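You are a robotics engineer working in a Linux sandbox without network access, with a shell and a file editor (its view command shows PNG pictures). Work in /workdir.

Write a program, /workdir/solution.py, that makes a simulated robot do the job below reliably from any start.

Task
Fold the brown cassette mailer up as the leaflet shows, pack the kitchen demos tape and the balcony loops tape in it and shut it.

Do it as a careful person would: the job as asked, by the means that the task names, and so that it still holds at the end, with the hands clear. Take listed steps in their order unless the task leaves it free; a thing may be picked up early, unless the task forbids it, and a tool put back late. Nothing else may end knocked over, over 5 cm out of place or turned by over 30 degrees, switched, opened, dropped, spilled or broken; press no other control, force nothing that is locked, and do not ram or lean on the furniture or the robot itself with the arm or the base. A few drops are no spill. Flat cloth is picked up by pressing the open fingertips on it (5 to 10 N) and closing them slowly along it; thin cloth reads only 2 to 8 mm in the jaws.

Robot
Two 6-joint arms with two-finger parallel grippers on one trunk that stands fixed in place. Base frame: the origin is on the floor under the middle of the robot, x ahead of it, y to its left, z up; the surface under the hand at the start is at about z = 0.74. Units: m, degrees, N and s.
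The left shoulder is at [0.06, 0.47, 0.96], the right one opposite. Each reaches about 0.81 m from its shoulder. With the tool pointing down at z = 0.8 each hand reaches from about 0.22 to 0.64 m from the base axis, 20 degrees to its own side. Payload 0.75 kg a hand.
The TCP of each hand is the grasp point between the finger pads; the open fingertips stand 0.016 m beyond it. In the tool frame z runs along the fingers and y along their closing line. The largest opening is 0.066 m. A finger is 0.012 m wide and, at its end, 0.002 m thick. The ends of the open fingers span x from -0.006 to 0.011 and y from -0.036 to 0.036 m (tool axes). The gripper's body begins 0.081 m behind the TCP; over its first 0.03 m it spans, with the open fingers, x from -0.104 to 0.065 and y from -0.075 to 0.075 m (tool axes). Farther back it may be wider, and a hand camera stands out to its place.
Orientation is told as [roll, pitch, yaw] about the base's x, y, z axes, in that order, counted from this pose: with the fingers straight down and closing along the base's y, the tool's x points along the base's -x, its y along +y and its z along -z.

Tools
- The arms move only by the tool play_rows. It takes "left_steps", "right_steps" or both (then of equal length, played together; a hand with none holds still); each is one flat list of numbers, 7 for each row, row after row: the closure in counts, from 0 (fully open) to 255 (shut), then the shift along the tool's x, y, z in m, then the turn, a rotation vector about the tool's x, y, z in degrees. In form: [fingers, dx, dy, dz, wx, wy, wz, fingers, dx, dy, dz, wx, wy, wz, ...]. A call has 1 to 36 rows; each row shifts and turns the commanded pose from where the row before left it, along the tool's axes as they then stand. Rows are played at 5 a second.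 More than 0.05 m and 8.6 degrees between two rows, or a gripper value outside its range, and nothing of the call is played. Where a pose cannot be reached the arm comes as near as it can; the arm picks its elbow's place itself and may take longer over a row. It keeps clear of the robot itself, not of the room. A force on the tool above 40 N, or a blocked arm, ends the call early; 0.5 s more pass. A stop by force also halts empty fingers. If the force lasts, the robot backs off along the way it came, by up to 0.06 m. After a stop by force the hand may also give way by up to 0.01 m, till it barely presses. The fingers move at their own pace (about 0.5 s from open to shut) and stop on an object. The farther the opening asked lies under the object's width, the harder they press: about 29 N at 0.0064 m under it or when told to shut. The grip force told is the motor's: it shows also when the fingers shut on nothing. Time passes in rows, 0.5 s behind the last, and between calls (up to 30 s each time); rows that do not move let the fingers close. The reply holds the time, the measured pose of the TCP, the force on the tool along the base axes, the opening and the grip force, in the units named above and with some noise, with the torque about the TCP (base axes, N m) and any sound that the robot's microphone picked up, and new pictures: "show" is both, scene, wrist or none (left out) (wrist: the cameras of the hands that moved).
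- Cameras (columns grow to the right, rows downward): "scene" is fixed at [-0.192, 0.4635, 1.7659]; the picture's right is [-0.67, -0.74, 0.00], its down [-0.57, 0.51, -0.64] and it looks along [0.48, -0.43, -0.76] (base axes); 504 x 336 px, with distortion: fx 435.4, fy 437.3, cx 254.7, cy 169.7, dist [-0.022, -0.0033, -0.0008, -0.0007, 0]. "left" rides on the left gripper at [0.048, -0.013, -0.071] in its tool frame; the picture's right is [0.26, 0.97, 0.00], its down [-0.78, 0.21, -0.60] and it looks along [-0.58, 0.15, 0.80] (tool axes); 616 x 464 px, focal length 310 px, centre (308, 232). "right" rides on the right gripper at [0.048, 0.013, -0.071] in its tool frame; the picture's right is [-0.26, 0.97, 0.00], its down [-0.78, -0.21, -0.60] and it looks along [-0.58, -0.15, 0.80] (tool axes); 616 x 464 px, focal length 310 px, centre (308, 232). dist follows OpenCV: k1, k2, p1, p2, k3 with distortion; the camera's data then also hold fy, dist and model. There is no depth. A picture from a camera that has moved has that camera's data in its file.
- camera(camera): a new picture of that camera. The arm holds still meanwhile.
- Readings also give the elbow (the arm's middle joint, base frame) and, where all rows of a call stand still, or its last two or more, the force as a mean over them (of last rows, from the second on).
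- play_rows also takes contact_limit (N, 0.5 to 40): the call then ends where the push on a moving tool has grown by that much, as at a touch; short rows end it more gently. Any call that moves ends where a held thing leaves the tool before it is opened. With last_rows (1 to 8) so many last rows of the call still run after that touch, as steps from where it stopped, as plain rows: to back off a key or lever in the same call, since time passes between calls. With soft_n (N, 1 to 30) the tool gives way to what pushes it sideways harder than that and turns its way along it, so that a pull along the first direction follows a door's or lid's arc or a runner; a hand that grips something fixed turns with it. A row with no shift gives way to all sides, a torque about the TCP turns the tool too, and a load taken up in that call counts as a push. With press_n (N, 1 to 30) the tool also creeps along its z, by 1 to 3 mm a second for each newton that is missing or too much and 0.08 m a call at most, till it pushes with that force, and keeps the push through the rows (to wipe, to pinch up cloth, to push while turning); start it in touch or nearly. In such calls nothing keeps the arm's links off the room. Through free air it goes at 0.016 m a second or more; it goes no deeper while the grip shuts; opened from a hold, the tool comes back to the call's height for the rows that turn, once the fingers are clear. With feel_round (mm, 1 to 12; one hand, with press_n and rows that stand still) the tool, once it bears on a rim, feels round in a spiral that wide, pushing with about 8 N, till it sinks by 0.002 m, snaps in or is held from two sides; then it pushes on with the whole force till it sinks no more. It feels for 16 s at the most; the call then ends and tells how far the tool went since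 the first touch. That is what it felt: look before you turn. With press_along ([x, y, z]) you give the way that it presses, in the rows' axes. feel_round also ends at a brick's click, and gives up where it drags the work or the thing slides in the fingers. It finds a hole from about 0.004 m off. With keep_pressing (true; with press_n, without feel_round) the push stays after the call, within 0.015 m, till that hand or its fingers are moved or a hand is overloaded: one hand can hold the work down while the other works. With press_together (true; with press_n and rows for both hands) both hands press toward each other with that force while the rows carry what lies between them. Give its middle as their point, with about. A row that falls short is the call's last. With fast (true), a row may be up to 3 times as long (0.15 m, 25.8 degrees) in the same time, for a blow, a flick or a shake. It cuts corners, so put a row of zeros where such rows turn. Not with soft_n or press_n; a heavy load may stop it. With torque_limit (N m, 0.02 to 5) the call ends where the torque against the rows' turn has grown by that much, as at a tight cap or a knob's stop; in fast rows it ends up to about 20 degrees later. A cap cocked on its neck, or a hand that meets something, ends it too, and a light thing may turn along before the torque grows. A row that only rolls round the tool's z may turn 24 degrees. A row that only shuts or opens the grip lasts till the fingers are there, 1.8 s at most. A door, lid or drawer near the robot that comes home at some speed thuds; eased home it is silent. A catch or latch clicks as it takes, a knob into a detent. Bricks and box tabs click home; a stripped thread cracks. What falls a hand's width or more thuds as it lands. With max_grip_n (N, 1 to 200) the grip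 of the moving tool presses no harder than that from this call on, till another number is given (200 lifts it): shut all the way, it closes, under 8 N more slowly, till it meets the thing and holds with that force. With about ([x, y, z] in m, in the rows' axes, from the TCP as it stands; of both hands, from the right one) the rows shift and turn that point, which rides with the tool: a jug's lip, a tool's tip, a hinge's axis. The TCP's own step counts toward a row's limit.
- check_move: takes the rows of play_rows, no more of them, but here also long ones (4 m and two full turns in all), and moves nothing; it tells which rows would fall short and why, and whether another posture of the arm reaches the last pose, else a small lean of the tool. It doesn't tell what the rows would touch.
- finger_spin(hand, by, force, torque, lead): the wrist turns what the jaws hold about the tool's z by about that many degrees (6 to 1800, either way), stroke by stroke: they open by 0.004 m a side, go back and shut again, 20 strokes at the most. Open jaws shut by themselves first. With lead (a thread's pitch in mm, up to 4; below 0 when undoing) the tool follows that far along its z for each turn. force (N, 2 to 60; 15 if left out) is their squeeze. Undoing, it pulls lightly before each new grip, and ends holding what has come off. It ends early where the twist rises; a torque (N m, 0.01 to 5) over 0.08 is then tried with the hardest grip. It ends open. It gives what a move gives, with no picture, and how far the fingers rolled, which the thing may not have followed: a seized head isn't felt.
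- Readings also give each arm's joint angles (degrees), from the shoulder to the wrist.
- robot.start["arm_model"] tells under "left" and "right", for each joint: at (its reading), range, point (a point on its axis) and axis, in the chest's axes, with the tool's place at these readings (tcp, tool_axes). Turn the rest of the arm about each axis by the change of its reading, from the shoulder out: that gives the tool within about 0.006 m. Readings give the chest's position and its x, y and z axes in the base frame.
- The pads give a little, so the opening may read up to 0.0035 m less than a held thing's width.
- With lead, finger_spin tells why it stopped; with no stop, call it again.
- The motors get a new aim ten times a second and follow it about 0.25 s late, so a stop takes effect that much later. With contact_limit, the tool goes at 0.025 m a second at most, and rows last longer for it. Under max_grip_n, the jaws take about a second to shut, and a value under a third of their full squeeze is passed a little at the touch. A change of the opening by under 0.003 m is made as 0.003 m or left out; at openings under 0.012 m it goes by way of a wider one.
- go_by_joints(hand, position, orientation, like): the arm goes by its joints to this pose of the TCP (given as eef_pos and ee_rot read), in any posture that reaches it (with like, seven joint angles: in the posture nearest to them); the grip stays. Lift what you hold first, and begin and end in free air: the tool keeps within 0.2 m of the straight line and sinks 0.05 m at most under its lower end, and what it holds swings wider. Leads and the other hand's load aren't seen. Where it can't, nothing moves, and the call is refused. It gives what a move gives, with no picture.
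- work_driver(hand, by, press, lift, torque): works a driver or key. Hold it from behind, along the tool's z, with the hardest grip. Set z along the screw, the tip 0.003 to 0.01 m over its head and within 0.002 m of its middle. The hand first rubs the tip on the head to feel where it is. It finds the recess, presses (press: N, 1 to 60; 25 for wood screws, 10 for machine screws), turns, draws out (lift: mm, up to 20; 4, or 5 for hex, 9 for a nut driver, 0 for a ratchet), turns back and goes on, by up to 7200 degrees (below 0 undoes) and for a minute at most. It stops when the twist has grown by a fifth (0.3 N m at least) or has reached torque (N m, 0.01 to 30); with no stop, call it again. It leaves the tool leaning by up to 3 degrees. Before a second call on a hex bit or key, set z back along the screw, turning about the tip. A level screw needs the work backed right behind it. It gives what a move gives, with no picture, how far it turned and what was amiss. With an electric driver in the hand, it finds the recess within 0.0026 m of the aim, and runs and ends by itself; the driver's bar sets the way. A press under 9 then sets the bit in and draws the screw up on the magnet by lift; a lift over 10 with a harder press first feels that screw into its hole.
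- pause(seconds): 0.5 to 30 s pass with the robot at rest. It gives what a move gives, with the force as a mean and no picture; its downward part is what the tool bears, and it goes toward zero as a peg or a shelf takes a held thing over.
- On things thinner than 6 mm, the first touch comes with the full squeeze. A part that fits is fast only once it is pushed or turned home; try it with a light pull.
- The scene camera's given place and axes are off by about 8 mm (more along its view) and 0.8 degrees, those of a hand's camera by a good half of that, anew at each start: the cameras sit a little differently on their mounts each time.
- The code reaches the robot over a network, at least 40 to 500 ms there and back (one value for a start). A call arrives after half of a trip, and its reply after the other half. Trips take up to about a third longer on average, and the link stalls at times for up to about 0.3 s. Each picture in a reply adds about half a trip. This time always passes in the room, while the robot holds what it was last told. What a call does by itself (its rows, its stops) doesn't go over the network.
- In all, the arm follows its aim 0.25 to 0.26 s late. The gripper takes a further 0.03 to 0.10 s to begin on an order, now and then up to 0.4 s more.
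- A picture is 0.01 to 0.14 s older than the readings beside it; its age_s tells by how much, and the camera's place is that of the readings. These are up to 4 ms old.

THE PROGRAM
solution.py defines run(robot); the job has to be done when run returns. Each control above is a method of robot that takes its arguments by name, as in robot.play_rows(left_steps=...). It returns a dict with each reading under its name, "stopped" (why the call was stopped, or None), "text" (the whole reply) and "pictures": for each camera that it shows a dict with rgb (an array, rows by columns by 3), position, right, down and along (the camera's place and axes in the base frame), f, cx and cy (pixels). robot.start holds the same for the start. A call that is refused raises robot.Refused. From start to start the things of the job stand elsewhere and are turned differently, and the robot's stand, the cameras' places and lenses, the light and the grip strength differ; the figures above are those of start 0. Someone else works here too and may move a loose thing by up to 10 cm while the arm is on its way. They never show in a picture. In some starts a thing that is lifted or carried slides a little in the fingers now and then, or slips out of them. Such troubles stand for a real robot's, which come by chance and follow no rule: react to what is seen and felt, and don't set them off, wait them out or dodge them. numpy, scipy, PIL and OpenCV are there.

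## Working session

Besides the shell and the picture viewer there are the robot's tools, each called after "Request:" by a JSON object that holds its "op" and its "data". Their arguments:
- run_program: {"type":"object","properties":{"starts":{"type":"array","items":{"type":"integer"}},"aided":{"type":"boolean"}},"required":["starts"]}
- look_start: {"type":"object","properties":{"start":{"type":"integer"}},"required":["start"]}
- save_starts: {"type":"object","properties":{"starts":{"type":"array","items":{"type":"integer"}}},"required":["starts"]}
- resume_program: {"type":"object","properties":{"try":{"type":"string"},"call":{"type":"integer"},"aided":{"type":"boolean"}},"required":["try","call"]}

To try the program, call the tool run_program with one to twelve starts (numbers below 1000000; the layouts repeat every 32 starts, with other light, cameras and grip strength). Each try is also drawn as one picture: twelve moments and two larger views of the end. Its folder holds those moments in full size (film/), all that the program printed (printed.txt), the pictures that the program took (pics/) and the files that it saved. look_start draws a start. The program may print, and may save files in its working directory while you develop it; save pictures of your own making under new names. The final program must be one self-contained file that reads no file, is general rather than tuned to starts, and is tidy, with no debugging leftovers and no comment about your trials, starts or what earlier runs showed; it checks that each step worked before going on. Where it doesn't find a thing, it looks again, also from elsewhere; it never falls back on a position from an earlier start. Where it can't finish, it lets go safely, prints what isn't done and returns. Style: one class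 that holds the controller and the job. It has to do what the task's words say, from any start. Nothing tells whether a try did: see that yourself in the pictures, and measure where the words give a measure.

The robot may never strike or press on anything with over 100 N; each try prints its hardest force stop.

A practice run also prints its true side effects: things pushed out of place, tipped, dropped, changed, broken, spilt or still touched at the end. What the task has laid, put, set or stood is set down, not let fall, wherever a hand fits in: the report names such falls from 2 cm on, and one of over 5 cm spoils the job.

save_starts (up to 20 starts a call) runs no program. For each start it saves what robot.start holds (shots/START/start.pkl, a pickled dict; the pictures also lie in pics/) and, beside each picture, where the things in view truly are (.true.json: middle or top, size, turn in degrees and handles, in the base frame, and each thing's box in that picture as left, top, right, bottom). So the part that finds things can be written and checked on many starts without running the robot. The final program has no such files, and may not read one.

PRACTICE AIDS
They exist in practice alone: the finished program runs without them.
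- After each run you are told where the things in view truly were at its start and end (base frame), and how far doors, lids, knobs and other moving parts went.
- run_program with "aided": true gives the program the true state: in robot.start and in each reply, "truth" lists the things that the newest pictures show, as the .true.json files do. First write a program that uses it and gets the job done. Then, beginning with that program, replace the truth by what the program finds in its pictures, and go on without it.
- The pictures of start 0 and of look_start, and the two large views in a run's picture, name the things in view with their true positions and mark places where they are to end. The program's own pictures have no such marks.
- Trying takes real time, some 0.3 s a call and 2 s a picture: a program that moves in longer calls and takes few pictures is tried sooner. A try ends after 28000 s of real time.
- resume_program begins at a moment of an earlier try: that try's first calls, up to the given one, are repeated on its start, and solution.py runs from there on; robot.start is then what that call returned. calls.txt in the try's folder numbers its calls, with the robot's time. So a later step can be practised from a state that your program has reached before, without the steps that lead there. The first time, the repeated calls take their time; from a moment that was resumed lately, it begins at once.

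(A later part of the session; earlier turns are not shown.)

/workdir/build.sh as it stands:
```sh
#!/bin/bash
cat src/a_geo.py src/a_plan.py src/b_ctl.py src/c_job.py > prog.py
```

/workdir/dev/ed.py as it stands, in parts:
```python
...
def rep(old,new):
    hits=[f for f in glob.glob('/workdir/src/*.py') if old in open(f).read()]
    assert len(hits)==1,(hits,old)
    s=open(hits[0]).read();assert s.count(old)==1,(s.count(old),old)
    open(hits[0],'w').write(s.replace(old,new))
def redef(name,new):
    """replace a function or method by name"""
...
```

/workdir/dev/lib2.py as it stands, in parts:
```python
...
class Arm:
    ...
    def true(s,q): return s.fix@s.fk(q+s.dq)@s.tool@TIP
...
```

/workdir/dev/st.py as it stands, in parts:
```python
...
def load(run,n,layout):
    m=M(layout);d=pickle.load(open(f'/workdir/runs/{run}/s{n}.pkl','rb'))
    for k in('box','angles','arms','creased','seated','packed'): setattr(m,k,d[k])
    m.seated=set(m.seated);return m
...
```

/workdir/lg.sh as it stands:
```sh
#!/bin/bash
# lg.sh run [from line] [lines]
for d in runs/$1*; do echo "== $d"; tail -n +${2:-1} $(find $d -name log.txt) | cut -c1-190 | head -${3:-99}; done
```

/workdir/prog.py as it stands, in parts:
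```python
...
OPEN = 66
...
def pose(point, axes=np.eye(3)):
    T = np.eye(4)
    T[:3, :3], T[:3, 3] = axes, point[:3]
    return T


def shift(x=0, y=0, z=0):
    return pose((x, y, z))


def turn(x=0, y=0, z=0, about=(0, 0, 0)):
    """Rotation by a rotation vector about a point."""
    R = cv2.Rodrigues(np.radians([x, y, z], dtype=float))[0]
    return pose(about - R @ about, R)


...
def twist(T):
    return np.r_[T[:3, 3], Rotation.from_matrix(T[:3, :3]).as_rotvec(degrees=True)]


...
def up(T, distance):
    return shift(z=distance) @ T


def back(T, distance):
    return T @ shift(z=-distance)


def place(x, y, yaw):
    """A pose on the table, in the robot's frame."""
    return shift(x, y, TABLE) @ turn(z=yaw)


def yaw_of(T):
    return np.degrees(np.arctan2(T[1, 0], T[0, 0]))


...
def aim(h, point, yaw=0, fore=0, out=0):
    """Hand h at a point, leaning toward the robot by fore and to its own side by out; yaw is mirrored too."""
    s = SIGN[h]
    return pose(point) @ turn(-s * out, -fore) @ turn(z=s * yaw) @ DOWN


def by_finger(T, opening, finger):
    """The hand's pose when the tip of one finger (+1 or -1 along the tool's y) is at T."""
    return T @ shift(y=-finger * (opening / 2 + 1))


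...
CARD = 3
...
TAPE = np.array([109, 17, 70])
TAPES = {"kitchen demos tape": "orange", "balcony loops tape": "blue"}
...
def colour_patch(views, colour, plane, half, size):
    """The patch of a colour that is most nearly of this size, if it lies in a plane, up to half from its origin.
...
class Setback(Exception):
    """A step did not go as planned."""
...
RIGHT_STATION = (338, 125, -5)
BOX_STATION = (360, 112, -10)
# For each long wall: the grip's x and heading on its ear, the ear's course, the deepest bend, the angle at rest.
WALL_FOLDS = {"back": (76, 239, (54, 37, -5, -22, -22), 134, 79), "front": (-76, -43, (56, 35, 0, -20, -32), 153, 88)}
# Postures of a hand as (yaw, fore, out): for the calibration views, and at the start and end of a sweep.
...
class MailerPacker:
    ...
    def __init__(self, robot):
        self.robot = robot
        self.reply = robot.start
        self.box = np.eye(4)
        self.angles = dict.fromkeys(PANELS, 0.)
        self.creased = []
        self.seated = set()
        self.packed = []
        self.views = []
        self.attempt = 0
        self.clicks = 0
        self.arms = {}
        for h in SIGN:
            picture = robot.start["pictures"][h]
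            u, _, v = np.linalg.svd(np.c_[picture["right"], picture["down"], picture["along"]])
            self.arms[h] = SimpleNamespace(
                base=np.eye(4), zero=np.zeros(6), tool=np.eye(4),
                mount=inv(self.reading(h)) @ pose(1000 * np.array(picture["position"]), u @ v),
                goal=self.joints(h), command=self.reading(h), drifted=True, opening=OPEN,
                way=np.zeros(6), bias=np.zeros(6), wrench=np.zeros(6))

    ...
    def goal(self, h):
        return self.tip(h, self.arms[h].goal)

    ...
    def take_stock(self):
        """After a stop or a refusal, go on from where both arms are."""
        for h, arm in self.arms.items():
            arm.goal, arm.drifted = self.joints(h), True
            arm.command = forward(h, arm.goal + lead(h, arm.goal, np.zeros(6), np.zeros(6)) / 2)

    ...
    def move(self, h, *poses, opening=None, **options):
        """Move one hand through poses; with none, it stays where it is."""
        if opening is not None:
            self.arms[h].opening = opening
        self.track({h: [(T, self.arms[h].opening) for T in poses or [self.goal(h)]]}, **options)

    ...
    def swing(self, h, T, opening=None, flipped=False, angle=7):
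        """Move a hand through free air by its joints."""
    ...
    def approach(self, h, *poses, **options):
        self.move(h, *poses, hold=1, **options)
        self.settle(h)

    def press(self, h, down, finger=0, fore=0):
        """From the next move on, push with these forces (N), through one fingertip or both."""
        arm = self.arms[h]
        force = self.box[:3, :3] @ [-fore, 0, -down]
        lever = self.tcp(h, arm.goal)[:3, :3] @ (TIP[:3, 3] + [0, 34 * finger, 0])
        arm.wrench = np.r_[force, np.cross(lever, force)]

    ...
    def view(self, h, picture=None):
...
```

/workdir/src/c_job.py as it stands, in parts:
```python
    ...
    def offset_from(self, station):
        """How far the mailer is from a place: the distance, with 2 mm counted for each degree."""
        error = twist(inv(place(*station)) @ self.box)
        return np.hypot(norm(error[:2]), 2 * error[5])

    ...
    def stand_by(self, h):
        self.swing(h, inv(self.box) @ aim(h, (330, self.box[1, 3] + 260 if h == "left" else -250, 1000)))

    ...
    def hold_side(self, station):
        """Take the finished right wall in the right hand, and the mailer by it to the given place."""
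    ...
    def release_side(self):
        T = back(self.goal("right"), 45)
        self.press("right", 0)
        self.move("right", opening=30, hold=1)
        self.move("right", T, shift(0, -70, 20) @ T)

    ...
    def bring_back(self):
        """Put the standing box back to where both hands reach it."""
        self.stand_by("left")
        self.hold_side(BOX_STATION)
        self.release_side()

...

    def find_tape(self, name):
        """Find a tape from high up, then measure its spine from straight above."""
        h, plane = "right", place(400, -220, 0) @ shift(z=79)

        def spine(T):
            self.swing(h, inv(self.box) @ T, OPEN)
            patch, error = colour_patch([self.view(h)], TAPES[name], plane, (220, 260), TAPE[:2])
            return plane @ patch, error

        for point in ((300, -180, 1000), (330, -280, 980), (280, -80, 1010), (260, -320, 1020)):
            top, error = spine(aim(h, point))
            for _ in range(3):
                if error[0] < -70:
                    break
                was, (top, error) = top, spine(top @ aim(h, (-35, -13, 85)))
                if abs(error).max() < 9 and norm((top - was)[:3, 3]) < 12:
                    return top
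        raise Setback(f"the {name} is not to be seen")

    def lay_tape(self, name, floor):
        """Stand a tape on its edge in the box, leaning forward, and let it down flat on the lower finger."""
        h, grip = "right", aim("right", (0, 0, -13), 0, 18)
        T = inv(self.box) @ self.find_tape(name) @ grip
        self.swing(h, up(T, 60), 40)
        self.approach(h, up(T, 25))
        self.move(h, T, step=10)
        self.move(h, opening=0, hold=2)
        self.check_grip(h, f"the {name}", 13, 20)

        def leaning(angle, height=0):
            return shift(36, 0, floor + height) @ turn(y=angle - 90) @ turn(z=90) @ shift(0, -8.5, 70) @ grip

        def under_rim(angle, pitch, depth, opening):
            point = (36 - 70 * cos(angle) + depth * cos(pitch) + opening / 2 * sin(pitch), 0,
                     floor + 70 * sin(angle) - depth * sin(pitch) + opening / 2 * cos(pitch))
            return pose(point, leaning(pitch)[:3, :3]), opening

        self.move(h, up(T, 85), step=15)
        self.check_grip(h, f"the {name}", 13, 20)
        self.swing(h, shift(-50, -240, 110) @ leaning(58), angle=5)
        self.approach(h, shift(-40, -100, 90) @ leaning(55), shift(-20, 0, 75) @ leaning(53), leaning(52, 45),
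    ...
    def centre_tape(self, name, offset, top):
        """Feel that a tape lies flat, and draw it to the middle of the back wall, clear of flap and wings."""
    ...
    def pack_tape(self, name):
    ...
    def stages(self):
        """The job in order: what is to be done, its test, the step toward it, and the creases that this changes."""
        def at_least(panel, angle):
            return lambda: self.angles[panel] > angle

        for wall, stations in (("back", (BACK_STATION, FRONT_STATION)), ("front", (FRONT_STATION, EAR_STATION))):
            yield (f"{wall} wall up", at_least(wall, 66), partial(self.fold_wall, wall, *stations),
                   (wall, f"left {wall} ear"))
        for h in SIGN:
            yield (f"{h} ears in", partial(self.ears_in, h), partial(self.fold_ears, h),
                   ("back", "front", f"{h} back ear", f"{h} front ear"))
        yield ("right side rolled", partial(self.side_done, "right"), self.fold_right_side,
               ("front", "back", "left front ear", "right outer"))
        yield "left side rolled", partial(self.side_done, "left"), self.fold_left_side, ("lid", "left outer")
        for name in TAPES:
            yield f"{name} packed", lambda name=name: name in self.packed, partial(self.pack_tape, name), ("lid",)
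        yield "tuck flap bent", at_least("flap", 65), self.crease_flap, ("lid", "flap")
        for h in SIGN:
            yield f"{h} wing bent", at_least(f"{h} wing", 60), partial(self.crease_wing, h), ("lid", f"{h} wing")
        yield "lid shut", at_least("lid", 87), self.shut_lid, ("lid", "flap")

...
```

```bash
cd /workdir; ls runs/096_start69 runs/096_start69/pics | tail -30; ./lg.sh 096_start69 20 20; ./lg.sh 096_start70 20 20; sed -n 385,402p runs/096_start69/calls.txt | cut -c1-200; cat dev/mock2.py; cat dev/tp.py
```

```text
542_right.json
542_right.png
544_right.json
544_right.png
546_right.json
546_right.png
548_right.json
548_right.png
550_right.json
550_right.png
552_right.json
552_right.png
554_right.json
554_right.png
556_right.json
556_right.png
558_right.json
558_right.png
560_right.json
560_right.png
563_right.json
563_right.png
565_right.json
565_right.png
567_right.json
567_right.png
573_left.json
573_left.png
574_right.json
574_right.png
== runs/096_start69
288 clos w8.1 g32 tip [ -6.4 -80.1   2.6] F [-2. -1. -1.] dy 3 z1 ro=90.0 rt=68.5 ri=111.5 fr=85.5
291 move w11.5 g16 tip [ -4.9 -81.2  34.6] F [-0. -2. -6.] dy -1 z18 ro=89.9 rt=68.4 ri=110.0 fr=85.5
292 move w8.5 g16 tip [-10.3 -92.7   2. ] F [-1.  3. 31.] dy -10 z0 ro=90.3 rt=71.5 ri=108.7 fr=85.5
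  held up -2.0297 move w9.8 g18 tip [ -4.9 -83.   32.5] F [-0. -4. -2.] dy -2 z15 ro=90.0 rt=68.6 ri=111.3 fr=84.6
298 move w8.4 g19 tip [-10.3 -95.6   5.8] F [ 1. 10. 21.] dy -12 z1 ro=90.0 rt=72.0 ri=108.2 fr=84.6
  held up 1.8303 move w8.5 g20 tip [ -6.  -78.7  37.4] F [ 0. -2. -4.] dy 5 z3 ro=89.9 rt=70.7 ri=109.4 fr=83.0
  304 heard click, click
304 move w8.8 g15 tip [ -7.5 -94.   19.1] F [ 2. 11. 21.] dy -10 z5 ro=89.6 rt=81.6 ri=98.8 fr=87.0
  held up 15.1  close_side calls 24
324 t963 box 347,124,-4 e[0.2 0.7 0.7] q0.83 c1 fr=88/88 ba=88/88 lfe=13/91 lbe=83/66 lo=0/6 ro=90/90 rt=90/91 ri=90/88
349 roll w62.7 g0 tip [-13.6  67.2  60.4] F [1. 1. 3.] dy -12 z0 lo=90.4 lt=71.3 li=11.9 fr=88.4
352 roll w48.4 g0 tip [-10.1  60.1  30.7] F [-4.  5.  4.] dy -11 z0 lo=89.9 lt=99.0 li=22.3 ba=88.2 fr=88.4
353 roll w41.0 g0 tip [-11.   64.9  15.1] F [-4.  3.  4.] dy -12 z0 lo=89.9 lt=99.1 li=45.0 ba=88.2 fr=88.4
  354 STOP stopped in row 7 (left hand): the held thing left the tool; the commanded pose i
355 clos w25.9 g0 tip [-13.7  72.3   1.2] F [ 3. -4.  1.] dy -10 z0 lo=88.7 lt=85.3 li=77.9 ba=88.2 fr=88.4
356 clos w9.0 g7 tip [-12.4  81.4   3.7] F [-2.  2. -2.] dy -9 z2 lo=89.9 lt=71.3 li=108.8 ba=88.2 fr=88.4
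359 move w8.5 g21 tip [-10.   77.8  39.3] F [ 1. -2. -1.] dy -13 z1 lo=89.7 lt=77.7 li=102.6 ba=88.2 fr=88.4
  360 heard click, click
360 move w8.7 g16 tip [-12.7  82.   10.1] F [ 1. -7. 21.] dy -9 z3 lo=89.6 lt=83.4 li=97.1 ba=89.0 fr=89.1
  held up 6.1  close_side calls 13
== runs/096_start70
284 move w11.0 g17 tip [ -5.8 -81.4  33. ] F [ 0. -1. -7.] dy -1 z17 ro=89.9 rt=67.9 ri=111.0 ba=91.1 fr=86.1
285 move w8.5 g19 tip [-10.6 -93.1   1.7] F [-1.  3. 31.] dy -10 z0 ro=90.3 rt=71.5 ri=108.7 ba=90.7 fr=86.1
  held up -2.3290 move w9.6 g18 tip [ -6.2 -82.   30.4] F [ 5. 10.  0.] dy -1 z15 ro=90.0 rt=67.7 ri=112.3 ba=87.8 fr=84.8
291 move w8.4 g19 tip [-11.9 -95.4   4.7] F [ 3. 13. 19.] dy -12 z1 ro=90.0 rt=70.2 ri=109.9 fr=84.8
  held up 0.7296 move w9.9 g17 tip [ -6.5 -81.   34.9] F [ 1. -0. -6.] dy 0 z16 ro=90.0 rt=66.7 ri=113.1 ba=86.2 fr=84.1
297 move w8.3 g22 tip [-11.5 -97.6   7.8] F [ 5. 15. 18.] dy -14 z3 ro=90.0 rt=69.1 ri=110.9 fr=84.1
  held up 3.8302 move w9.2 g20 tip [ -7.1 -79.6  34.2] F [-2. -4. -5.] dy 1 z15 ro=90.1 rt=66.0 ri=113.9 ba=84.1 fr=83.5
303 move w8.3 g24 tip [-12.2 -91.1   8.4] F [-3.  4. 31.] dy -8 z0 ro=90.3 rt=73.4 ri=106.8 fr=83.5
  held up 4.4308 move w8.4 g21 tip [ -6.5 -78.2  34.1] F [1. 3. 0.] dy 5 z1 ro=89.9 rt=71.7 ri=108.4 ba=83.6 fr=83.5
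  309 heard click, click
309 move w8.7 g17 tip [ -7.5 -81.4  19. ] F [ 1.  7. 24.] dy 2 z2 ro=89.6 rt=82.7 ri=97.7 ba=85.7 fr=86.3
  held up 15.0  close_side calls 36
329 t914 box 344,129,-6 e[-5.3 -2.9  0.4] q0.83 c1 fr=88/88 ba=88/88 lfe=74/91 lbe=86/72 lo=0/7 ro=92/90 rt=90/91 ri=90/88
355 roll w62.6 g0 tip [-12.9  68.   61.8] F [1. 0. 4.] dy -16 z0 lo=90.4 lt=71.0 li=11.6
358 roll w48.4 g0 tip [-9.3 60.9 32. ] F [-4.  5.  3.] dy -17 z0 lo=89.9 lt=99.0 li=24.2 ba=88.2 fr=88.4
359 roll w40.6 g0 tip [-9.4 65.1 17.7] F [-5.  4.  4.] dy -16 z0 lo=89.9 lt=99.0 li=44.9 ba=88.2 fr=88.4
360 clos w28.1 g7 tip [-12.5  71.    5.3] F [-1.  0. 12.] dy -14 z0 lo=89.2 lt=98.2 li=62.0 ba=88.2 fr=88.4
361 clos w8.3 g23 tip [-10.3  79.9   4.7] F [ 0.  1. -0.] dy -15 z1 lo=89.8 lt=74.8 li=105.5 ba=88.2 fr=88.4
364 move w8.6 g20 tip [-11.6  78.7  35.3] F [ 0. -0.  0.] dy -16 z2 lo=89.7 lt=79.2 li=101.1 ba=88.2 fr=88.4
  365 heard click, click
385 1165.5 s play_rows
386 1166.9 s play_rows
387 1168.5 s play_rows
388 1171.0 s play_rows
389 1172.0 s play_rows
390 1173.6 s play_rows
391 1175.4 s play_rows
392 1177.6 s play_rows
393 1179.8 s go_by_joints
394 1181.4 s play_rows
395 1183.5 s go_by_joints
396 1184.5 s play_rows
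397 1185.7 s play_rows
398 1187.1 s play_rows
399 1191.3 s play_rows
400 1194.7 s play_rows
401 1195.9 s play_rows
402 1197.6 s play_rows
"""offline check of prog.py: python3 dev/mock2.py layout [first stage] [last stage]"""
import sys,pickle,json,inspect
sys.path.insert(0,'/workdir')
from prog import *
import prog
np.set_printoptions(precision=1,suppress=True,linewidth=200)
def cloud(poly):
    p=np.array(poly,np.float32);g=np.stack(np.meshgrid(np.arange(p[:,0].min(),p[:,0].max()+1,6),np.arange(p[:,1].min(),p[:,1].max()+1,6)),-1).reshape(-1,2)
    g=[q for q in g if cv2.pointPolygonTest(p,(float(q[0]),float(q[1])),False)>=0]
    for a,b in zip(p,np.roll(p,1,0)): g+=[a+(b-a)*t for t in np.linspace(0,1,int(norm(b-a)/3)+2)]
    return np.c_[g,np.full(len(g),1.5),np.ones(len(g))]
CL={n:cloud(v[3]) for n,v in PANELS.items()}
def boxes(h):
    cy=-13 if h=='left' else 13
    return dict(rail=(-34,12,-77,77,88,113),cam=(10,59,cy-9,cy+9,82,105),motor=(-46,12,-20,20,113,150),d405=(-114,-45,-23,23,106,152),wrist=(-36,30,-30,30,150,240))
def boxpts(b,step=10):
    g=np.stack(np.meshgrid(*[np.linspace(b[2*i],b[2*i+1],int((b[2*i+1]-b[2*i])/step)+2) for i in range(3)]),-1).reshape(-1,3)
    return g[np.any([np.isclose(g[:,i],b[2*i+k]) for i in range(3) for k in(0,1)],0)]
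def hom(p): return np.c_[p,np.ones(len(p))]
def sdbox(p,b):
    d=np.maximum(np.array(b[::2])-p,p-np.array(b[1::2]));return norm(np.maximum(d,0),axis=1)+np.minimum(d.max(1),0)
def fingerpts(w):
    return np.array([(x,sg*(w/2+y),s) for s in np.arange(0,89,8.) for x in np.linspace(-4.8-min(.364*s,24),4.8+min(.2*s,13),3) for y in(0,min(2+.43*s,25)) for sg in(1,-1)])
def sdf(h,T,w,X):
    p=(X@inv(T).T)[:,:3]*[1,1,-1];out={k:sdbox(p,b) for k,b in boxes(h).items()}
    s=p[:,2];y=abs(p[:,1])-w/2
    out['finger']=np.max([-s,s-88,(-p[:,0]-4.8-.364*s)/1.064,(p[:,0]-4.8-.2*s)/1.02,-p[:,0]-29,p[:,0]-18,-y,(y-2-.43*s)/1.09,y-25],0)
    return out
BODY={h:np.vstack([boxpts(b,14) for b in boxes(h).values()]) for h in SIGN}
def truth_of(st):
    t={x['name']:x for c in('left','right','scene') for x in json.load(open(f'/workdir/shots/{st}/pics/000_{c}.true.json'))['things']}
    P=lambda x:place(1000*x['centre'][0],1000*x['centre'][1],(x['yaw']+180)%180-90)
    o={k:P(t[k]) for k in('brown cassette mailer','tape stand',*TAPES) if k in t};d={'kitchen demos tape':0,'tape stand':-40,'balcony loops tape':-80}
    k0=next(k for k in d if k in o)
    return {**{k:o[k0]@shift(y=d[k]-d[k0]) for k in d},**o}
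class Robot:
    Refused=RuntimeError
    def __init__(s,st): s.start=pickle.load(open(f'/workdir/shots/{st}/start.pkl','rb'))
class M(MailerPacker):
    def __init__(s,st):
        s.live=False;super().__init__(Robot(st));s.live=True;s.t=truth_of(st);s.box=s.t['brown cassette mailer'];s.rows=0;s.held=None;s.quiet=False;s.shown=set();s.worst={}
    def joints(s,h): return s.arms[h].goal if s.live else super().joints(h)
    def width(s,h): s.clicks=2;return s.arms[h].opening or 9
    def check_grip(s,*a): pass
    def settle(s,h): pass
    def view(s,h,picture=None): return SimpleNamespace(joints=s.joints(h),hand=h)
    views=[]
    def locate(s,views,changed): return SimpleNamespace(box=s.box,angles=s.angles,quality=1)
    def search_box(s,*a): return s.box
    def fit_tape(s,views,colour,g): return s.t[{v:k for k,v in TAPES.items()}[colour]]@shift(z=44),1
    def adjust(s,views):
        print('views',[sum(v.hand==h for v in views) for h in SIGN]);return True
    def call(s,tool,**a):
        s.reply={**s.reply,'stopped':None}
        if tool=='play_rows': s.rows+=len(a.get('left_steps') or a['right_steps'])/7+4
        if tool=='pause': s.rows+=5*a['seconds']
        if tool=='go_by_joints':
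            h=a['hand'];s.check([{h:(q,s.arms[h].opening)} for q in np.linspace(s.before,s.arms[h].goal,16)],True)
    def command(s,h,q):
        s.before=s.arms[h].goal;return super().command(h,q)
    def play(s,paths,**o):
        seq=[{} for _ in next(iter(paths.values()))]
        for h,p in paths.items():
            q=s.arms[h].goal
            for i,(T,w) in enumerate(p): q=s.solve(h,T,q);seq[i][h]=(q,w)
        s.check(seq);super().play(paths,**o)
    def check(s,seq,jump=False):
        names=[f.function for f in inspect.stack(0)];free='swing' in names or 'go_to_lookout' in names or 'look' in names
        rep={};F=folded(s.angles);last={h:a.goal for h,a in s.arms.items()}
        def note(k,v,i):
            if v<rep.get(k,(1e9,))[0]: rep[k]=(v,i)
        obj={k:CL[k]@(s.box@F[k]).T for k in CL}
        obj['stand']=hom(boxpts((-70,70,-65,65,0,27)))@s.t['tape stand'].T
        for n in TAPES:
            if n not in s.packed: obj[n[:3]]=hom(boxpts((-55,55,-8.5,8.5,9,79),8))@s.t[n].T
        key=list(obj);X=np.vstack(list(obj.values()));own=np.concatenate([[i]*len(v) for i,v in enumerate(obj.values())])
        for i,row in enumerate(seq):
            st={h:row.get(h,(a.goal,a.opening)) for h,a in s.arms.items()}
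            T={h:s.tcp(h,st[h][0])@TIP for h in SIGN};fp={h:fingerpts(st[h][1]) for h in SIGN}
            pts={h:hom(np.vstack([BODY[h],fp[h]])*[1,1,-1])@T[h].T for h in SIGN}
            fa={}
            for h in SIGN: p=linkage(h,st[h][0])[0];fa[h]=np.linspace(p[2],p[4],12)
            note('arm-arm',norm(fa['left'][:,None]-fa['right'][None],axis=2).min()-80,i)
            for h in SIGN:
                q,w=st[h];o=OTHER[h]
                for part,d in sdf(h,T[h],w,pts[o]).items(): note(f'{h[0]} {part}-other',d.min()-15,i)
                note(f'{h[0]} arm-other',norm(fa[h][:,None]-pts[o][None,::3,:3],axis=2).min()-40,i)
                if h not in row: continue
                m=np.degrees(np.minimum(q-JOINT_RANGE[:,0],JOINT_RANGE[:,1]-q));note(h[0]+" joint%d"%m.argmin(),m.min()-10,i);note(h[0]+' stretch',np.degrees(q[2])-30,i)
                if not jump: note(h[0]+' jump',25-np.degrees(abs(q-last[h])).max(),i)
                last[h]=q
                near=norm(X[:,:3]-T[h][:3,3],axis=1)<280
                if near.any():
                  for part,d in sdf(h,T[h],w,X[near]).items():
                    for k in np.unique(own[near][d<12]):
                        if part=='finger' and not free and key[k] in CL: continue
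                        note(f'{h[0]} {part}-{key[k]}',d[own[near]==k].min()-(10 if free else 6),i)
                d=norm(fa[h][:,None]-X[None,::5,:3],axis=2).min(0);note(f'{h[0]} arm-{key[own[::5][d.argmin()]]}',d.min()-40,i)
                Y=pts[h];n=len(fp[h]);note(h[0]+' plate',np.maximum(Y[:,0]-172,Y[:,2]-833).min()-13,i);note(h[0]+' table',Y[:-n,2].min()-748,i);note(h[0]+' tips-table',Y[-n:,2].min()-739.5,i)
        bad={k:v for k,v in rep.items() if v[0]<0}
        if bad:
            where=[f'{f.function}:{f.lineno}' for f in inspect.stack(0) if f.filename.endswith('prog.py') and f.function not in('play','track','move','approach','attain')]
            line=' '+' '.join(where)+(' JUMP' if jump else '')+f' {len(seq)} rows: '+', '.join(f'{k} {v:.0f}@{i}' for k,(v,i) in bad.items())
            if line not in s.shown: print(line)
            s.shown.add(line)
    def find_tape(s,name):
        def cp(views,colour,plane,half,size): return inv(plane)@s.t[name]@shift(z=79),np.zeros(2)
        prog.colour_patch=cp;return super().find_tape(name)
    def pack_tape(s,name):
        s.k=getattr(s,'k',0)+1;prog.colour_patch=lambda *a:(shift(0,-8),np.array([-99*(s.k%2),0]));super().pack_tape(name)
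def go(st,first=0,last=99):
    m=M(st)
    if first<=0: m.calibrate();m.look()
    for i,(name,done,step,changed) in enumerate(m.stages()):
        if i+1>last: break
        if i+1<first: chk=m.check;m.check=lambda *a:None
        else: print('STAGE',i+1,name,round(m.rows/5))
        for k in range(10):
            if done(): break
            try: step()
            except Setback as e:
                import traceback;print('  SETBACK',e,[f'{f.name}:{f.lineno}' for f in traceback.extract_tb(e.__traceback__)][1:]);return
            m.look(changed)
        else: print('NOT DONE')
        if i+1<first: del m.check
    print('time',m.rows/5)
if __name__=='__main__':
    go(*map(int,sys.argv[1:]))
import sys,glob,pickle;sys.path.insert(0,'/workdir')
from prog import *
np.set_printoptions(precision=1,suppress=True,linewidth=200)
plane=place(400,-220,0)@shift(z=79);ims=[]
for f in sorted(glob.glob(f'runs/{sys.argv[1]}/tape*.pkl')):
    name,vs,t=pickle.load(open(f,'rb'));out=[]
    for d in vs:
        v=SimpleNamespace(**d);rgb=cv2.imdecode(d['png'],1);read_colours(v,rgb)
        P,e=colour_patch([v],TAPES[name],plane,(220,260),TAPE[:2]);P=plane@P
        out.append(f"{(P[:2,3]-(np.array(t['centre'][:2])*1000 if t else 0)).round()} e{e.round()}")
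        m=cv2.resize(v.marks[TAPES[name]],None,fx=2,fy=2,interpolation=0);rgb[m>0]=(255,0,255);ims.append(rgb[40:340,180:480,::-1])
    print(f[5:16],name[:3],*out)
if len(sys.argv)>2: cv2.imwrite('m.png',np.hstack(ims[:4]))
```

```bash
cd /workdir; python3 - <<'E'
import json,glob
for k in sorted(glob.glob('shots/*/'),key=lambda s:int(s.split('/')[1])):
    f=glob.glob(k+'**/*scene*.true.json',recursive=True)
    d=json.load(open(f[0]));d=d if isinstance(d,list) else d.get('things',d)
    print(k.split('/')[1],[(t['name'][:10],[round(1000*x) for x in t.get('centre',t.get('top'))][:3],round(t.get('yaw',0))) for t in d if 'mailer' not in t['name'] and 'leaf' not in t['name']])
print([ (t['name'],t.get('size')) for t in d if ':' not in t['name']])
E
```

```text
0 [('kitchen de', [412, -227, 784], -56), ('balcony lo', [457, -294, 784], -56)]
1 [('kitchen de', [461, -164, 784], -96), ('balcony lo', [453, -243, 784], -96)]
2 [('kitchen de', [395, -265, 784], -97), ('balcony lo', [386, -344, 784], -97), ('tape stand', [390, -304, 753], -97)]
3 [('kitchen de', [382, -219, 785], -74), ('balcony lo', [405, -296, 784], -74), ('tape stand', [393, -258, 754], -74)]
4 [('kitchen de', [417, -165, 784], -94), ('balcony lo', [412, -245, 784], -94), ('tape stand', [414, -205, 753], -94)]
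5 [('kitchen de', [394, -117, 785], -97), ('balcony lo', [384, -197, 784], -97), ('tape stand', [389, -157, 754], -97)]
6 [('kitchen de', [482, -215, 784], -97), ('balcony lo', [473, -295, 784], -97)]
7 [('kitchen de', [401, -226, 784], -93), ('balcony lo', [397, -306, 784], -93), ('tape stand', [399, -266, 753], -93)]
8 [('kitchen de', [448, -232, 784], -106), ('balcony lo', [426, -309, 784], -106), ('tape stand', [437, -270, 753], -106), ('blue synth', [570, -406, 747], -90), ('blue synth', [570, -431, 747], -90), ('green synt', [570, -452, 747], -90)]
9 [('kitchen de', [442, -173, 784], -82), ('balcony lo', [453, -252, 784], -82), ('tape stand', [448, -212, 753], -82)]
10 [('kitchen de', [377, -227, 784], -94), ('balcony lo', [372, -307, 784], -94), ('tape stand', [374, -267, 753], -94)]
11 [('kitchen de', [341, -120, 784], -80), ('balcony lo', [355, -198, 784], -80), ('tape stand', [348, -159, 753], -80)]
12 [('kitchen de', [387, -116, 784], -94), ('balcony lo', [381, -196, 784], -94), ('tape stand', [384, -156, 753], -94)]
13 [('kitchen de', [406, -125, 784], -75), ('balcony lo', [426, -202, 784], -75), ('tape stand', [416, -164, 753], -75)]
14 [('kitchen de', [387, -113, 785], -97), ('balcony lo', [377, -193, 784], -97), ('tape stand', [382, -153, 754], -97)]
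15 [('kitchen de', [389, -227, 784], -93), ('balcony lo', [384, -307, 784], -93)]
16 [('kitchen de', [382, -51, 785], -81), ('balcony lo', [395, -130, 784], -81), ('tape stand', [388, -90, 754], -81)]
17 [('kitchen de', [367, -111, 784], -73), ('balcony lo', [391, -188, 784], -73), ('tape stand', [379, -150, 753], -73)]
18 [('kitchen de', [363, -178, 784], -75), ('balcony lo', [384, -255, 784], -75), ('tape stand', [374, -217, 753], -75)]
19 [('kitchen de', [434, -173, 784], -87), ('balcony lo', [438, -253, 784], -87), ('tape stand', [436, -213, 753], -87)]
20 [('kitchen de', [441, -266, 784], -83), ('balcony lo', [450, -345, 784], -83), ('tape stand', [446, -305, 753], -83)]
21 [('kitchen de', [350, -66, 784], -93), ('balcony lo', [345, -146, 784], -93), ('tape stand', [347, -106, 753], -93)]
22 [('kitchen de', [489, -126, 784], -89), ('balcony lo', [490, -206, 784], -89)]
23 [('kitchen de', [315, -143, 785], -67), ('balcony lo', [347, -216, 784], -67), ('tape stand', [331, -179, 754], -67), ('blue synth', [520, -306, 747], -90), ('blue synth', [520, -331, 747], -90), ('green synt', [520, -352, 747], -90), ('green synt', [520, -377, 747], -90), ('white synt', [520, -398, 747], -90)]
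24 [('kitchen de', [374, -110, 784], -74), ('balcony lo', [397, -187, 784], -74), ('tape stand', [385, -148, 753], -74)]
25 [('kitchen de', [441, -92, 784], -95), ('balcony lo', [434, -172, 784], -95)]
26 [('kitchen de', [370, -179, 784], -75), ('balcony lo', [391, -257, 784], -75)]
27 [('kitchen de', [396, -138, 784], -110), ('balcony lo', [368, -213, 784], -110), ('tape stand', [382, -176, 753], -110)]
28 [('kitchen de', [397, -182, 784], -106), ('balcony lo', [374, -259, 784], -106)]
29 [('kitchen de', [359, -129, 784], -97), ('balcony lo', [349, -208, 784], -97)]
30 [('kitchen de', [400, -224, 784], -77), ('balcony lo', [419, -302, 784], -77), ('tape stand', [410, -263, 753], -77)]
31 [('kitchen de', [359, -167, 784], -92), ('balcony lo', [356, -247, 784], -92), ('tape stand', [357, -207, 753], -92)]
[('brown cassette mailer', [0.166, 0.105, 0.003]), ('kitchen demos tape', [0.017, 0.109, 0.07]), ('brown cassette mailer inside', [0.122, 0.078]), ('balcony loops tape', [0.017, 0.109, 0.07]), ('tape stand', [0.14, 0.13, 0.027]), ('brown cassette mailer right inner wall', None), ('brown cassette mailer right wall top', None), ('brown cassette mailer right back ear', None), ('brown cassette mailer right outer wall', None), ('brown cassette mailer right lid wing', None), ('brown cassette mailer back wall', None), ('brown cassette mailer left outer wall', None), ('brown cassette mailer right front ear', None), ('brown cassette mailer left back ear', None), ('brown cassette mailer left wall top', None), ('brown cassette mailer front wall', None)]
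```

```bash
cd /workdir; ./lg.sh 096_start69 40 20; ./lg.sh 096_start70 44 20; ls runs/096_start69/pics | sed -n '/^39\|^4[0-3]/p' | grep png | tr '\n' ' '; echo; ls runs/096_start70/pics | sed -n '/^39\|^4[0-3]/p' | grep png | tr '\n' ' '; ls runs/096_start69/*.pkl | tr '\n' ' '; cat mont.py
```

```text
== runs/096_start69
376 t1148 box 356,115,-10 e[-0.7  0.9  0.7] q0.92 c0 li=0/-1 lo=90/90 lt=90/86 li=90/93
  381 kitchen demos tape [ 392.8 -114.6] -7.5 ([0.395, -0.117, 0.784], -8.0)
  388 STOP stopped in row 6 (right hand): the held thing left the tool; the commanded pose 
Setback: the right hand does not hold the kitchen demos tape: it is 0.0 mm open
398 t1187 box 355,115,-10 e[-1.   1.1  0.8] q0.96 c0 li=0/-1
Setback: the kitchen demos tape is not to be seen
438 t1257 box 355,115,-10 e[-0.9  1.   0.7] q0.95 c0 li=-0/-1
Setback: the kitchen demos tape is not to be seen
478 t1328 box 355,115,-10 e[-0.8  1.2  0.7] q0.96 c0 li=-0/-1
Setback: the kitchen demos tape is not to be seen
518 t1398 box 355,115,-10 e[-0.8  1.   0.8] q0.95 c0 
stopped by hook
== runs/096_start70
  394 STOP stopped in row 6 (right hand): the held thing left the tool; the commanded pose 
Setback: the right hand does not hold the kitchen demos tape: it is 0.0 mm open
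404 t1132 box 357,115,-11 e[-4.2 -2.6  0.2] q0.90 c1 li=1/-1
Setback: the kitchen demos tape is not to be seen
429 t1175 box 357,115,-11 e[-4.3 -2.7  0.2] q0.89 c0 li=1/-1
Setback: the kitchen demos tape is not to be seen
454 t1217 box 357,115,-11 e[-4.5 -2.8  0.2] q0.91 c0 li=1/-1
Setback: the kitchen demos tape is not to be seen
479 t1260 box 357,115,-11 e[-4.5 -2.5  0.3] q0.89 c0 
stopped by hook
401_left.png 401_scene.png 404_left.png 404_scene.png 405_left.png 405_scene.png 406_left.png 406_scene.png 407_left.png 407_right.png 407_scene.png 408_left.png 408_scene.png 411_left.png 411_scene.png 412_left.png 412_scene.png 427_left.png 428_right.png 431_right.png 433_right.png 
402_left.png 402_scene.png 405_left.png 405_scene.png 406_left.png 406_scene.png 407_left.png 407_scene.png 408_left.png 408_scene.png 411_left.png 411_scene.png 412_left.png 412_scene.png 426_left.png 427_right.png 430_right.png 432_right.png runs/096_start69/cal48.pkl runs/096_start69/look105.pkl runs/096_start69/look118.pkl runs/096_start69/look136.pkl runs/096_start69/look151.pkl runs/096_start69/look165.pkl runs/096_start69/look184.pkl runs/096_start69/look216.pkl runs/096_start69/look245.pkl runs/096_start69/look273.pkl runs/096_start69/look324.pkl runs/096_start69/look376.pkl runs/096_start69/look398.pkl runs/096_start69/look438.pkl runs/096_start69/look478.pkl runs/096_start69/look518.pkl runs/096_start69/look52.pkl runs/096_start69/look63.pkl runs/096_start69/look77.pkl runs/096_start69/look91.pkl runs/096_start69/s105.pkl runs/096_start69/s118.pkl runs/096_start69/s136.pkl runs/096_start69/s151.pkl runs/096_start69/s165.pkl runs/096_start69/s184.pkl runs/096_start69/s216.pkl runs/096_start69/s245.pkl runs/096_start69/s273.pkl runs/096_start69/s324.pkl runs/096_start69/s376.pkl runs/096_start69/s398.pkl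 runs/096_start69/s438.pkl runs/096_start69/s478.pkl runs/096_start69/s518.pkl runs/096_start69/s52.pkl runs/096_start69/s63.pkl runs/096_start69/s77.pkl runs/096_start69/s91.pkl runs/096_start69/tape381.pkl import sys
from PIL import Image, ImageDraw
# mont.py cols scale files...
cols=int(sys.argv[1]); sc=float(sys.argv[2]); fs=sys.argv[3:]
ims=[Image.open(f).convert('RGB') for f in fs]
ims=[i.resize((int(i.width*sc),int(i.height*sc)),Image.LANCZOS) for i in ims]
w=max(i.width for i in ims);h=max(i.height for i in ims)
W=Image.new('RGB',(w*cols,h*((len(ims)+cols-1)//cols)))
d=ImageDraw.Draw(W)
for k,i in enumerate(ims):
    W.paste(i,(w*(k%cols),h*(k//cols))); d.text((w*(k%cols)+3,h*(k//cols)+3),fs[k].split('/')[-1],fill=(255,255,0))
W.save('/workdir/m.png')
```

```bash
cd /workdir; python3 mont.py 3 0.9 runs/096_start69/pics/{431,433}_right.png runs/096_start69/pics/436_right.png runs/096_start70/pics/{430,432}_right.png $(ls runs/096_start70/film/* | tail -1) 2>&1 | tail -1; ls runs/096_start69/pics/4[3-4]*png runs/096_start70/film; grep -h "kitchen" runs/096_start69/*.txt | tail -3 | cut -c1-300
```

```text
FileNotFoundError: [Errno 2] No such file or directory: 'runs/096_start69/pics/436_right.png'
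runs/096_start69/pics/431_right.png
runs/096_start69/pics/433_right.png

runs/096_start70/film:
00_0s.png
01_57s.png
02_151s.png
03_266s.png
04_446s.png
05_802s.png
06_817s.png
07_859s.png
08_971s.png
09_1044s.png
10_1175s.png
11_1260s.png
Setback: the kitchen demos tape is not to be seen
Setback: the kitchen demos tape is not to be seen
Setback: the kitchen demos tape is not to be seen
```

```bash
cd /workdir; python3 mont.py 2 1 runs/096_start69/pics/{431,433}_right.png runs/096_start70/pics/{430,432}_right.png; ls runs/096_start69/pics/*_right.png | tail -45 | tr '\n' ' ' | sed 's#runs/096_start69/pics/##g'; cat runs/096_start69/pics/433_right.json | head -c 600
```

```text
466_right.png 468_right.png 470_right.png 472_right.png 474_right.png 476_right.png 478_right.png 480_right.png 483_right.png 485_right.png 492_right.png 495_right.png 497_right.png 499_right.png 501_right.png 503_right.png 505_right.png 507_right.png 509_right.png 511_right.png 513_right.png 515_right.png 517_right.png 519_right.png 522_right.png 524_right.png 526_right.png 533_right.png 536_right.png 538_right.png 540_right.png 542_right.png 544_right.png 546_right.png 548_right.png 550_right.png 552_right.png 554_right.png 556_right.png 558_right.png 560_right.png 563_right.png 565_right.png 567_right.png 574_right.png {"position": [0.3113, -0.1103, 0.995], "right": [0.3558, 0.9343, 0.0191], "down": [0.7418, -0.2948, 0.6023], "along": [0.5684, -0.2002, -0.7981], "f": 309.9, "cx": 308.0, "cy": 232.0, "age_s": 0.109}
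```

View /workdir/m.png

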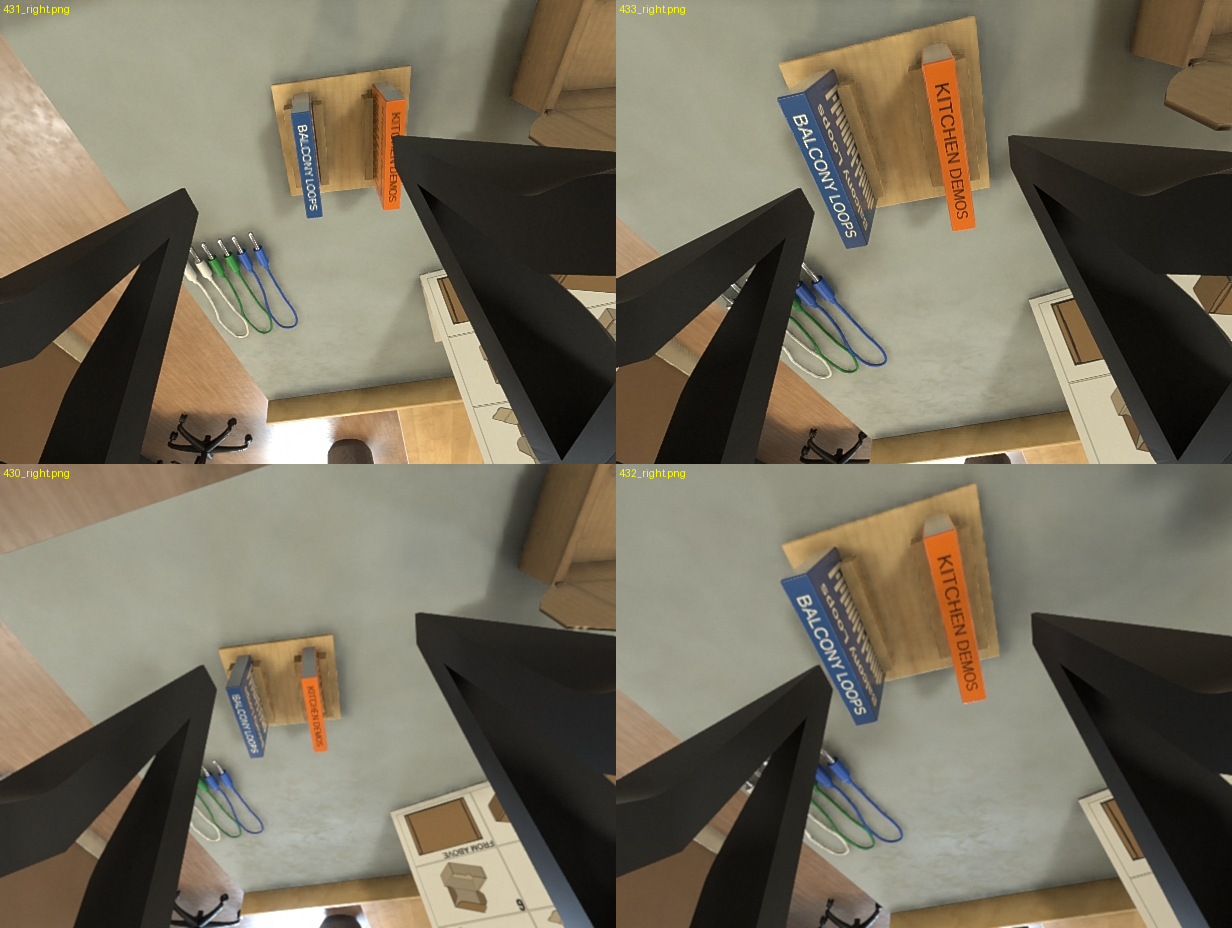

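```bash
cd /workdir; ls runs/096_start69/pics/4[4-6]*_right.png runs/096_start70/pics/4[4-6]*_right.png | tr '\n' ' '; a=($(ls runs/096_start69/pics/4[5-6]*_right.png)); b=($(ls runs/096_start70/pics/4[5-6]*_right.png));  python3 mont.py 3 0.8 ${a[@]:1:3} ${b[@]:0:3}
```

```text
runs/096_start69/pics/451_right.png runs/096_start69/pics/454_right.png runs/096_start69/pics/456_right.png runs/096_start69/pics/458_right.png runs/096_start69/pics/460_right.png runs/096_start69/pics/462_right.png runs/096_start69/pics/464_right.png runs/096_start69/pics/466_right.png runs/096_start69/pics/468_right.png runs/096_start70/pics/452_right.png runs/096_start70/pics/455_right.png runs/096_start70/pics/457_right.png runs/096_start70/pics/459_right.png runs/096_start70/pics/461_right.png runs/096_start70/pics/463_right.png runs/096_start70/pics/465_right.png runs/096_start70/pics/467_right.png runs/096_start70/pics/469_right.png 
```

View /workdir/m.png

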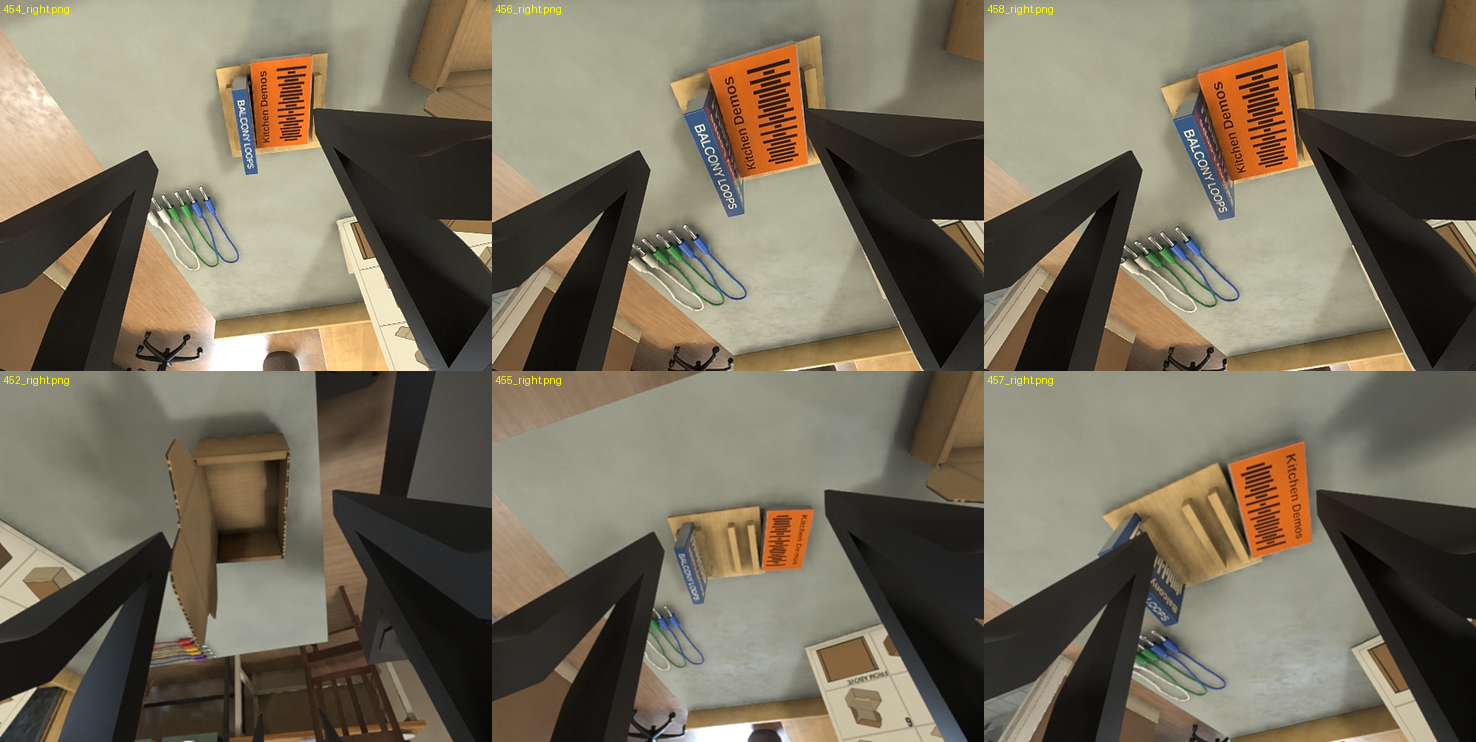

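```bash
cd /workdir; cat dev/ed.py; grep -h "does not hold the .* tape" runs/*/log.txt | sort | uniq -c; cp -r src /tmp/src_1100; cat > /tmp/e1.py <<'E'
import sys;sys.path.insert(0,'dev')
from ed import *
redef('find_tape','''    def find_tape(self, name):
        """Find a tape from high up, then measure its spine from straight above; also tell whether it stands."""
        h, plane = "right", place(400, -220, 0) @ shift(z=79)

        def spine(T):
            self.swing(h, inv(self.box) @ T, OPEN)
            patch, error = colour_patch([self.view(h)], TAPES[name], plane, (220, 260), TAPE[:2])
            return plane @ patch, error

        for point in ((300, -180, 1000), (330, -280, 980), (280, -80, 1010), (260, -320, 1020)):
            top, error = spine(aim(h, point))
            for _ in range(3):
                if error[0] < -70:
                    break
                top = pose(top[:3, 3]) @ turn(z=np.clip(yaw_of(top), -45, 45))
                was, (top, error) = top, spine(top @ aim(h, (-35, -13, 85)))
                if abs(error).max() < 9 and norm((top - was)[:3, 3]) < 12:
                    self.slots.setdefault(name, top)
                    return top, True
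            if error[0] > -50 and error[1] > 20:
                return top, False
        raise Setback(f"the {name} is not to be seen")

    def slide_tape(self, face, *course):
        """Draw a lying tape through these places under both fingertips, which follow it down off the stand."""
        h = "right"
        poses = [inv(self.box) @ T @ aim(h, (0, 0, 36), 90, 0, 20) for T in (face, *course)]
        pressing = dict(press_n=5, press_along=(-poses[0][2, :3]).tolist())
        self.swing(h, up(poses[0], 50), 50)
        self.approach(h, poses[0])
        try:
            self.move(h, hold=16, **pressing)
            self.move(h, *poses[1:], step=2.5, angle=1.5, hold=2, **pressing)
        finally:
            self.take_stock()
        self.move(h, up(self.goal(h), 80))

    def tip_tape(self, face):
        """Pinch a lying tape between its left edge and its upper face, and tip it up onto its right edge."""
        h, hinge = "right", face @ shift(0, -TAPE[2] / 2, -TAPE[1])

        def pinch(angle, opening=62, gap=0):
            point = turn(x=angle) @ [0, TAPE[2] + 1 + gap, 6, 1]
            T = inv(self.box) @ hinge @ aim(h, point, 180, 0, min(angle - 10, 56))
            return by_finger(T, opening, -1)

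        self.swing(h, up(pinch(0, gap=10), 70), 62)
        self.approach(h, up(pinch(0, gap=10), 3))
        self.move(h, up(pinch(0, gap=-2), 3), pinch(0, gap=-2), step=2)
        self.press(h, 14, 1)
        self.move(h, hold=1)
        self.move(h, opening=58, hold=3, max_grip_n=7)
        self.move(h, *[pinch(angle, gap=-2) for angle in range(3, 67, 3)], hold=1)
        self.press(h, 6, -1)
        self.move(h, *[pinch(angle, OPEN, -1) for angle in range(69, 91, 3)], opening=OPEN, hold=1, max_grip_n=200)
        self.press(h, 0)
        self.move(h, up(self.goal(h), 10), up(back(self.goal(h), 20), 80), step=10)
        return hinge @ shift(0, -TAPE[1] / 2, TAPE[2])

    def raise_tape(self, name, face):
        """Bring a fallen tape to free table beside the stand and set it on edge there; returns its top's pose."""
        h, slots = "right", list(self.slots.values()) or [face]
        stand = place(*np.mean(slots, 0)[:2, 3], yaw_of(slots[0])) @ shift(z=TAPE[1])
        x, y = (inv(stand) @ face)[:2, 3]
        beside = stand @ shift(x, 135 if y > -60 else min(y, -125))
        free = beside @ shift((335 - beside[0, 3]) / beside[0, 0] if y > -60 else 0)
        if free[1, 3] > -75:
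            self.hold_side(SPARE_STATION)
            self.release_side()
        for _ in range(4):
            plane = place(*face[:2, 3], yaw_of(stand)) @ shift(z=TAPE[1])
            self.swing(h, inv(self.box) @ plane @ aim(h, (-35, -13, 150), 0, 0, 5), OPEN)
            patch, error = colour_patch([self.view(h)], TAPES[name], plane, (150, 150), TAPE[::2])
            if abs(error).max() > 35:
                break
            face = plane @ patch
            x, y, _, _, _, yaw = twist(inv(free) @ face)
            if abs(x) < 25 and abs(y) < 12 and abs(yaw) < 20 and abs(error).max() < 8:
                return self.tip_tape(face)
            self.slide_tape(face, free @ shift(x) @ turn(z=yaw), free)
            face = free
        raise Setback(f"the fallen {name} could not be brought to a free place")
''')
rep('''    def lay_tape(self, name, floor):''','''    def lay_tape(self, name, top, floor):''')
rep('''        T = inv(self.box) @ self.find_tape(name) @ grip
        self.swing(h, up(T, 60), 40)''','''        T = inv(self.box) @ top @ grip
        self.swing(h, up(T, 60), 44)''')
redef('pack_tape','''    def pack_tape(self):
        """Take the next step with the tapes; one that has fallen waits until the stand is empty."""
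        floor = CARD + TAPE[1] * len(self.packed)
        waiting = sorted((name for name in TAPES if name not in self.packed), key=self.fallen.count)
        if self.offset_from(BOX_STATION) > 25 and not self.fallen.count(waiting[0]):
            return self.bring_back()
        self.stand_by("left")
        for name in waiting:
            patch, error = colour_patch(self.views, TAPES[name], self.box @ shift(z=floor + TAPE[1]), (52, 76),
                                        TAPE[::2])
            if error[0] > -60:
                return self.centre_tape(name, np.clip(patch[:2, 3], -20, 20) * (abs(error).max() < 14), floor + TAPE[1])
        name = waiting[0]
        top, standing = self.find_tape(name)
        if not standing:
            self.fallen.append(name)
            if len(waiting) > 1 and waiting[1] not in self.fallen:
                return
            top = self.raise_tape(name, top)
        self.lay_tape(name, top, floor)
''')
rep('''        for name in TAPES:
            yield f"{name} packed", lambda name=name: name in self.packed, partial(self.pack_tape, name), ("lid",)
''','''        for count, which in enumerate(("first", "second")):
            yield f"{which} tape packed", lambda count=count: len(self.packed) > count, self.pack_tape, ("lid",)
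''')
rep('''        self.packed = []
''','''        self.slots = {}
        self.fallen = []
        self.packed = []
''')
rep('''BOX_STATION = (360, 112, -10)
''','''BOX_STATION = (360, 112, -10)
SPARE_STATION = (360, 165, -10)
''')
E
python3 /tmp/e1.py; ./build.sh; python3 -c "import prog"
```

```text
import sys,glob
def rep(old,new):
    hits=[f for f in glob.glob('/workdir/src/*.py') if old in open(f).read()]
    assert len(hits)==1,(hits,old)
    s=open(hits[0]).read();assert s.count(old)==1,(s.count(old),old)
    open(hits[0],'w').write(s.replace(old,new))
def redef(name,new):
    """replace a function or method by name"""
    import re
    for f in glob.glob('/workdir/src/*.py'):
        s=open(f).read();m=re.search(r'^( *)def %s\(.*?(?=\n+(?:\1(?:def |# ---)|[^ \n])|\n*\Z)'%name,s,re.S|re.M)
        if m:
            open(f,'w').write(s[:m.start()]+new.strip('\n')+s[m.end():]);return
    raise KeyError(name)
      3 Setback: the right hand does not hold the balcony loops tape: it is 0.0 mm open
      3 Setback: the right hand does not hold the kitchen demos tape: it is 0.0 mm open
```

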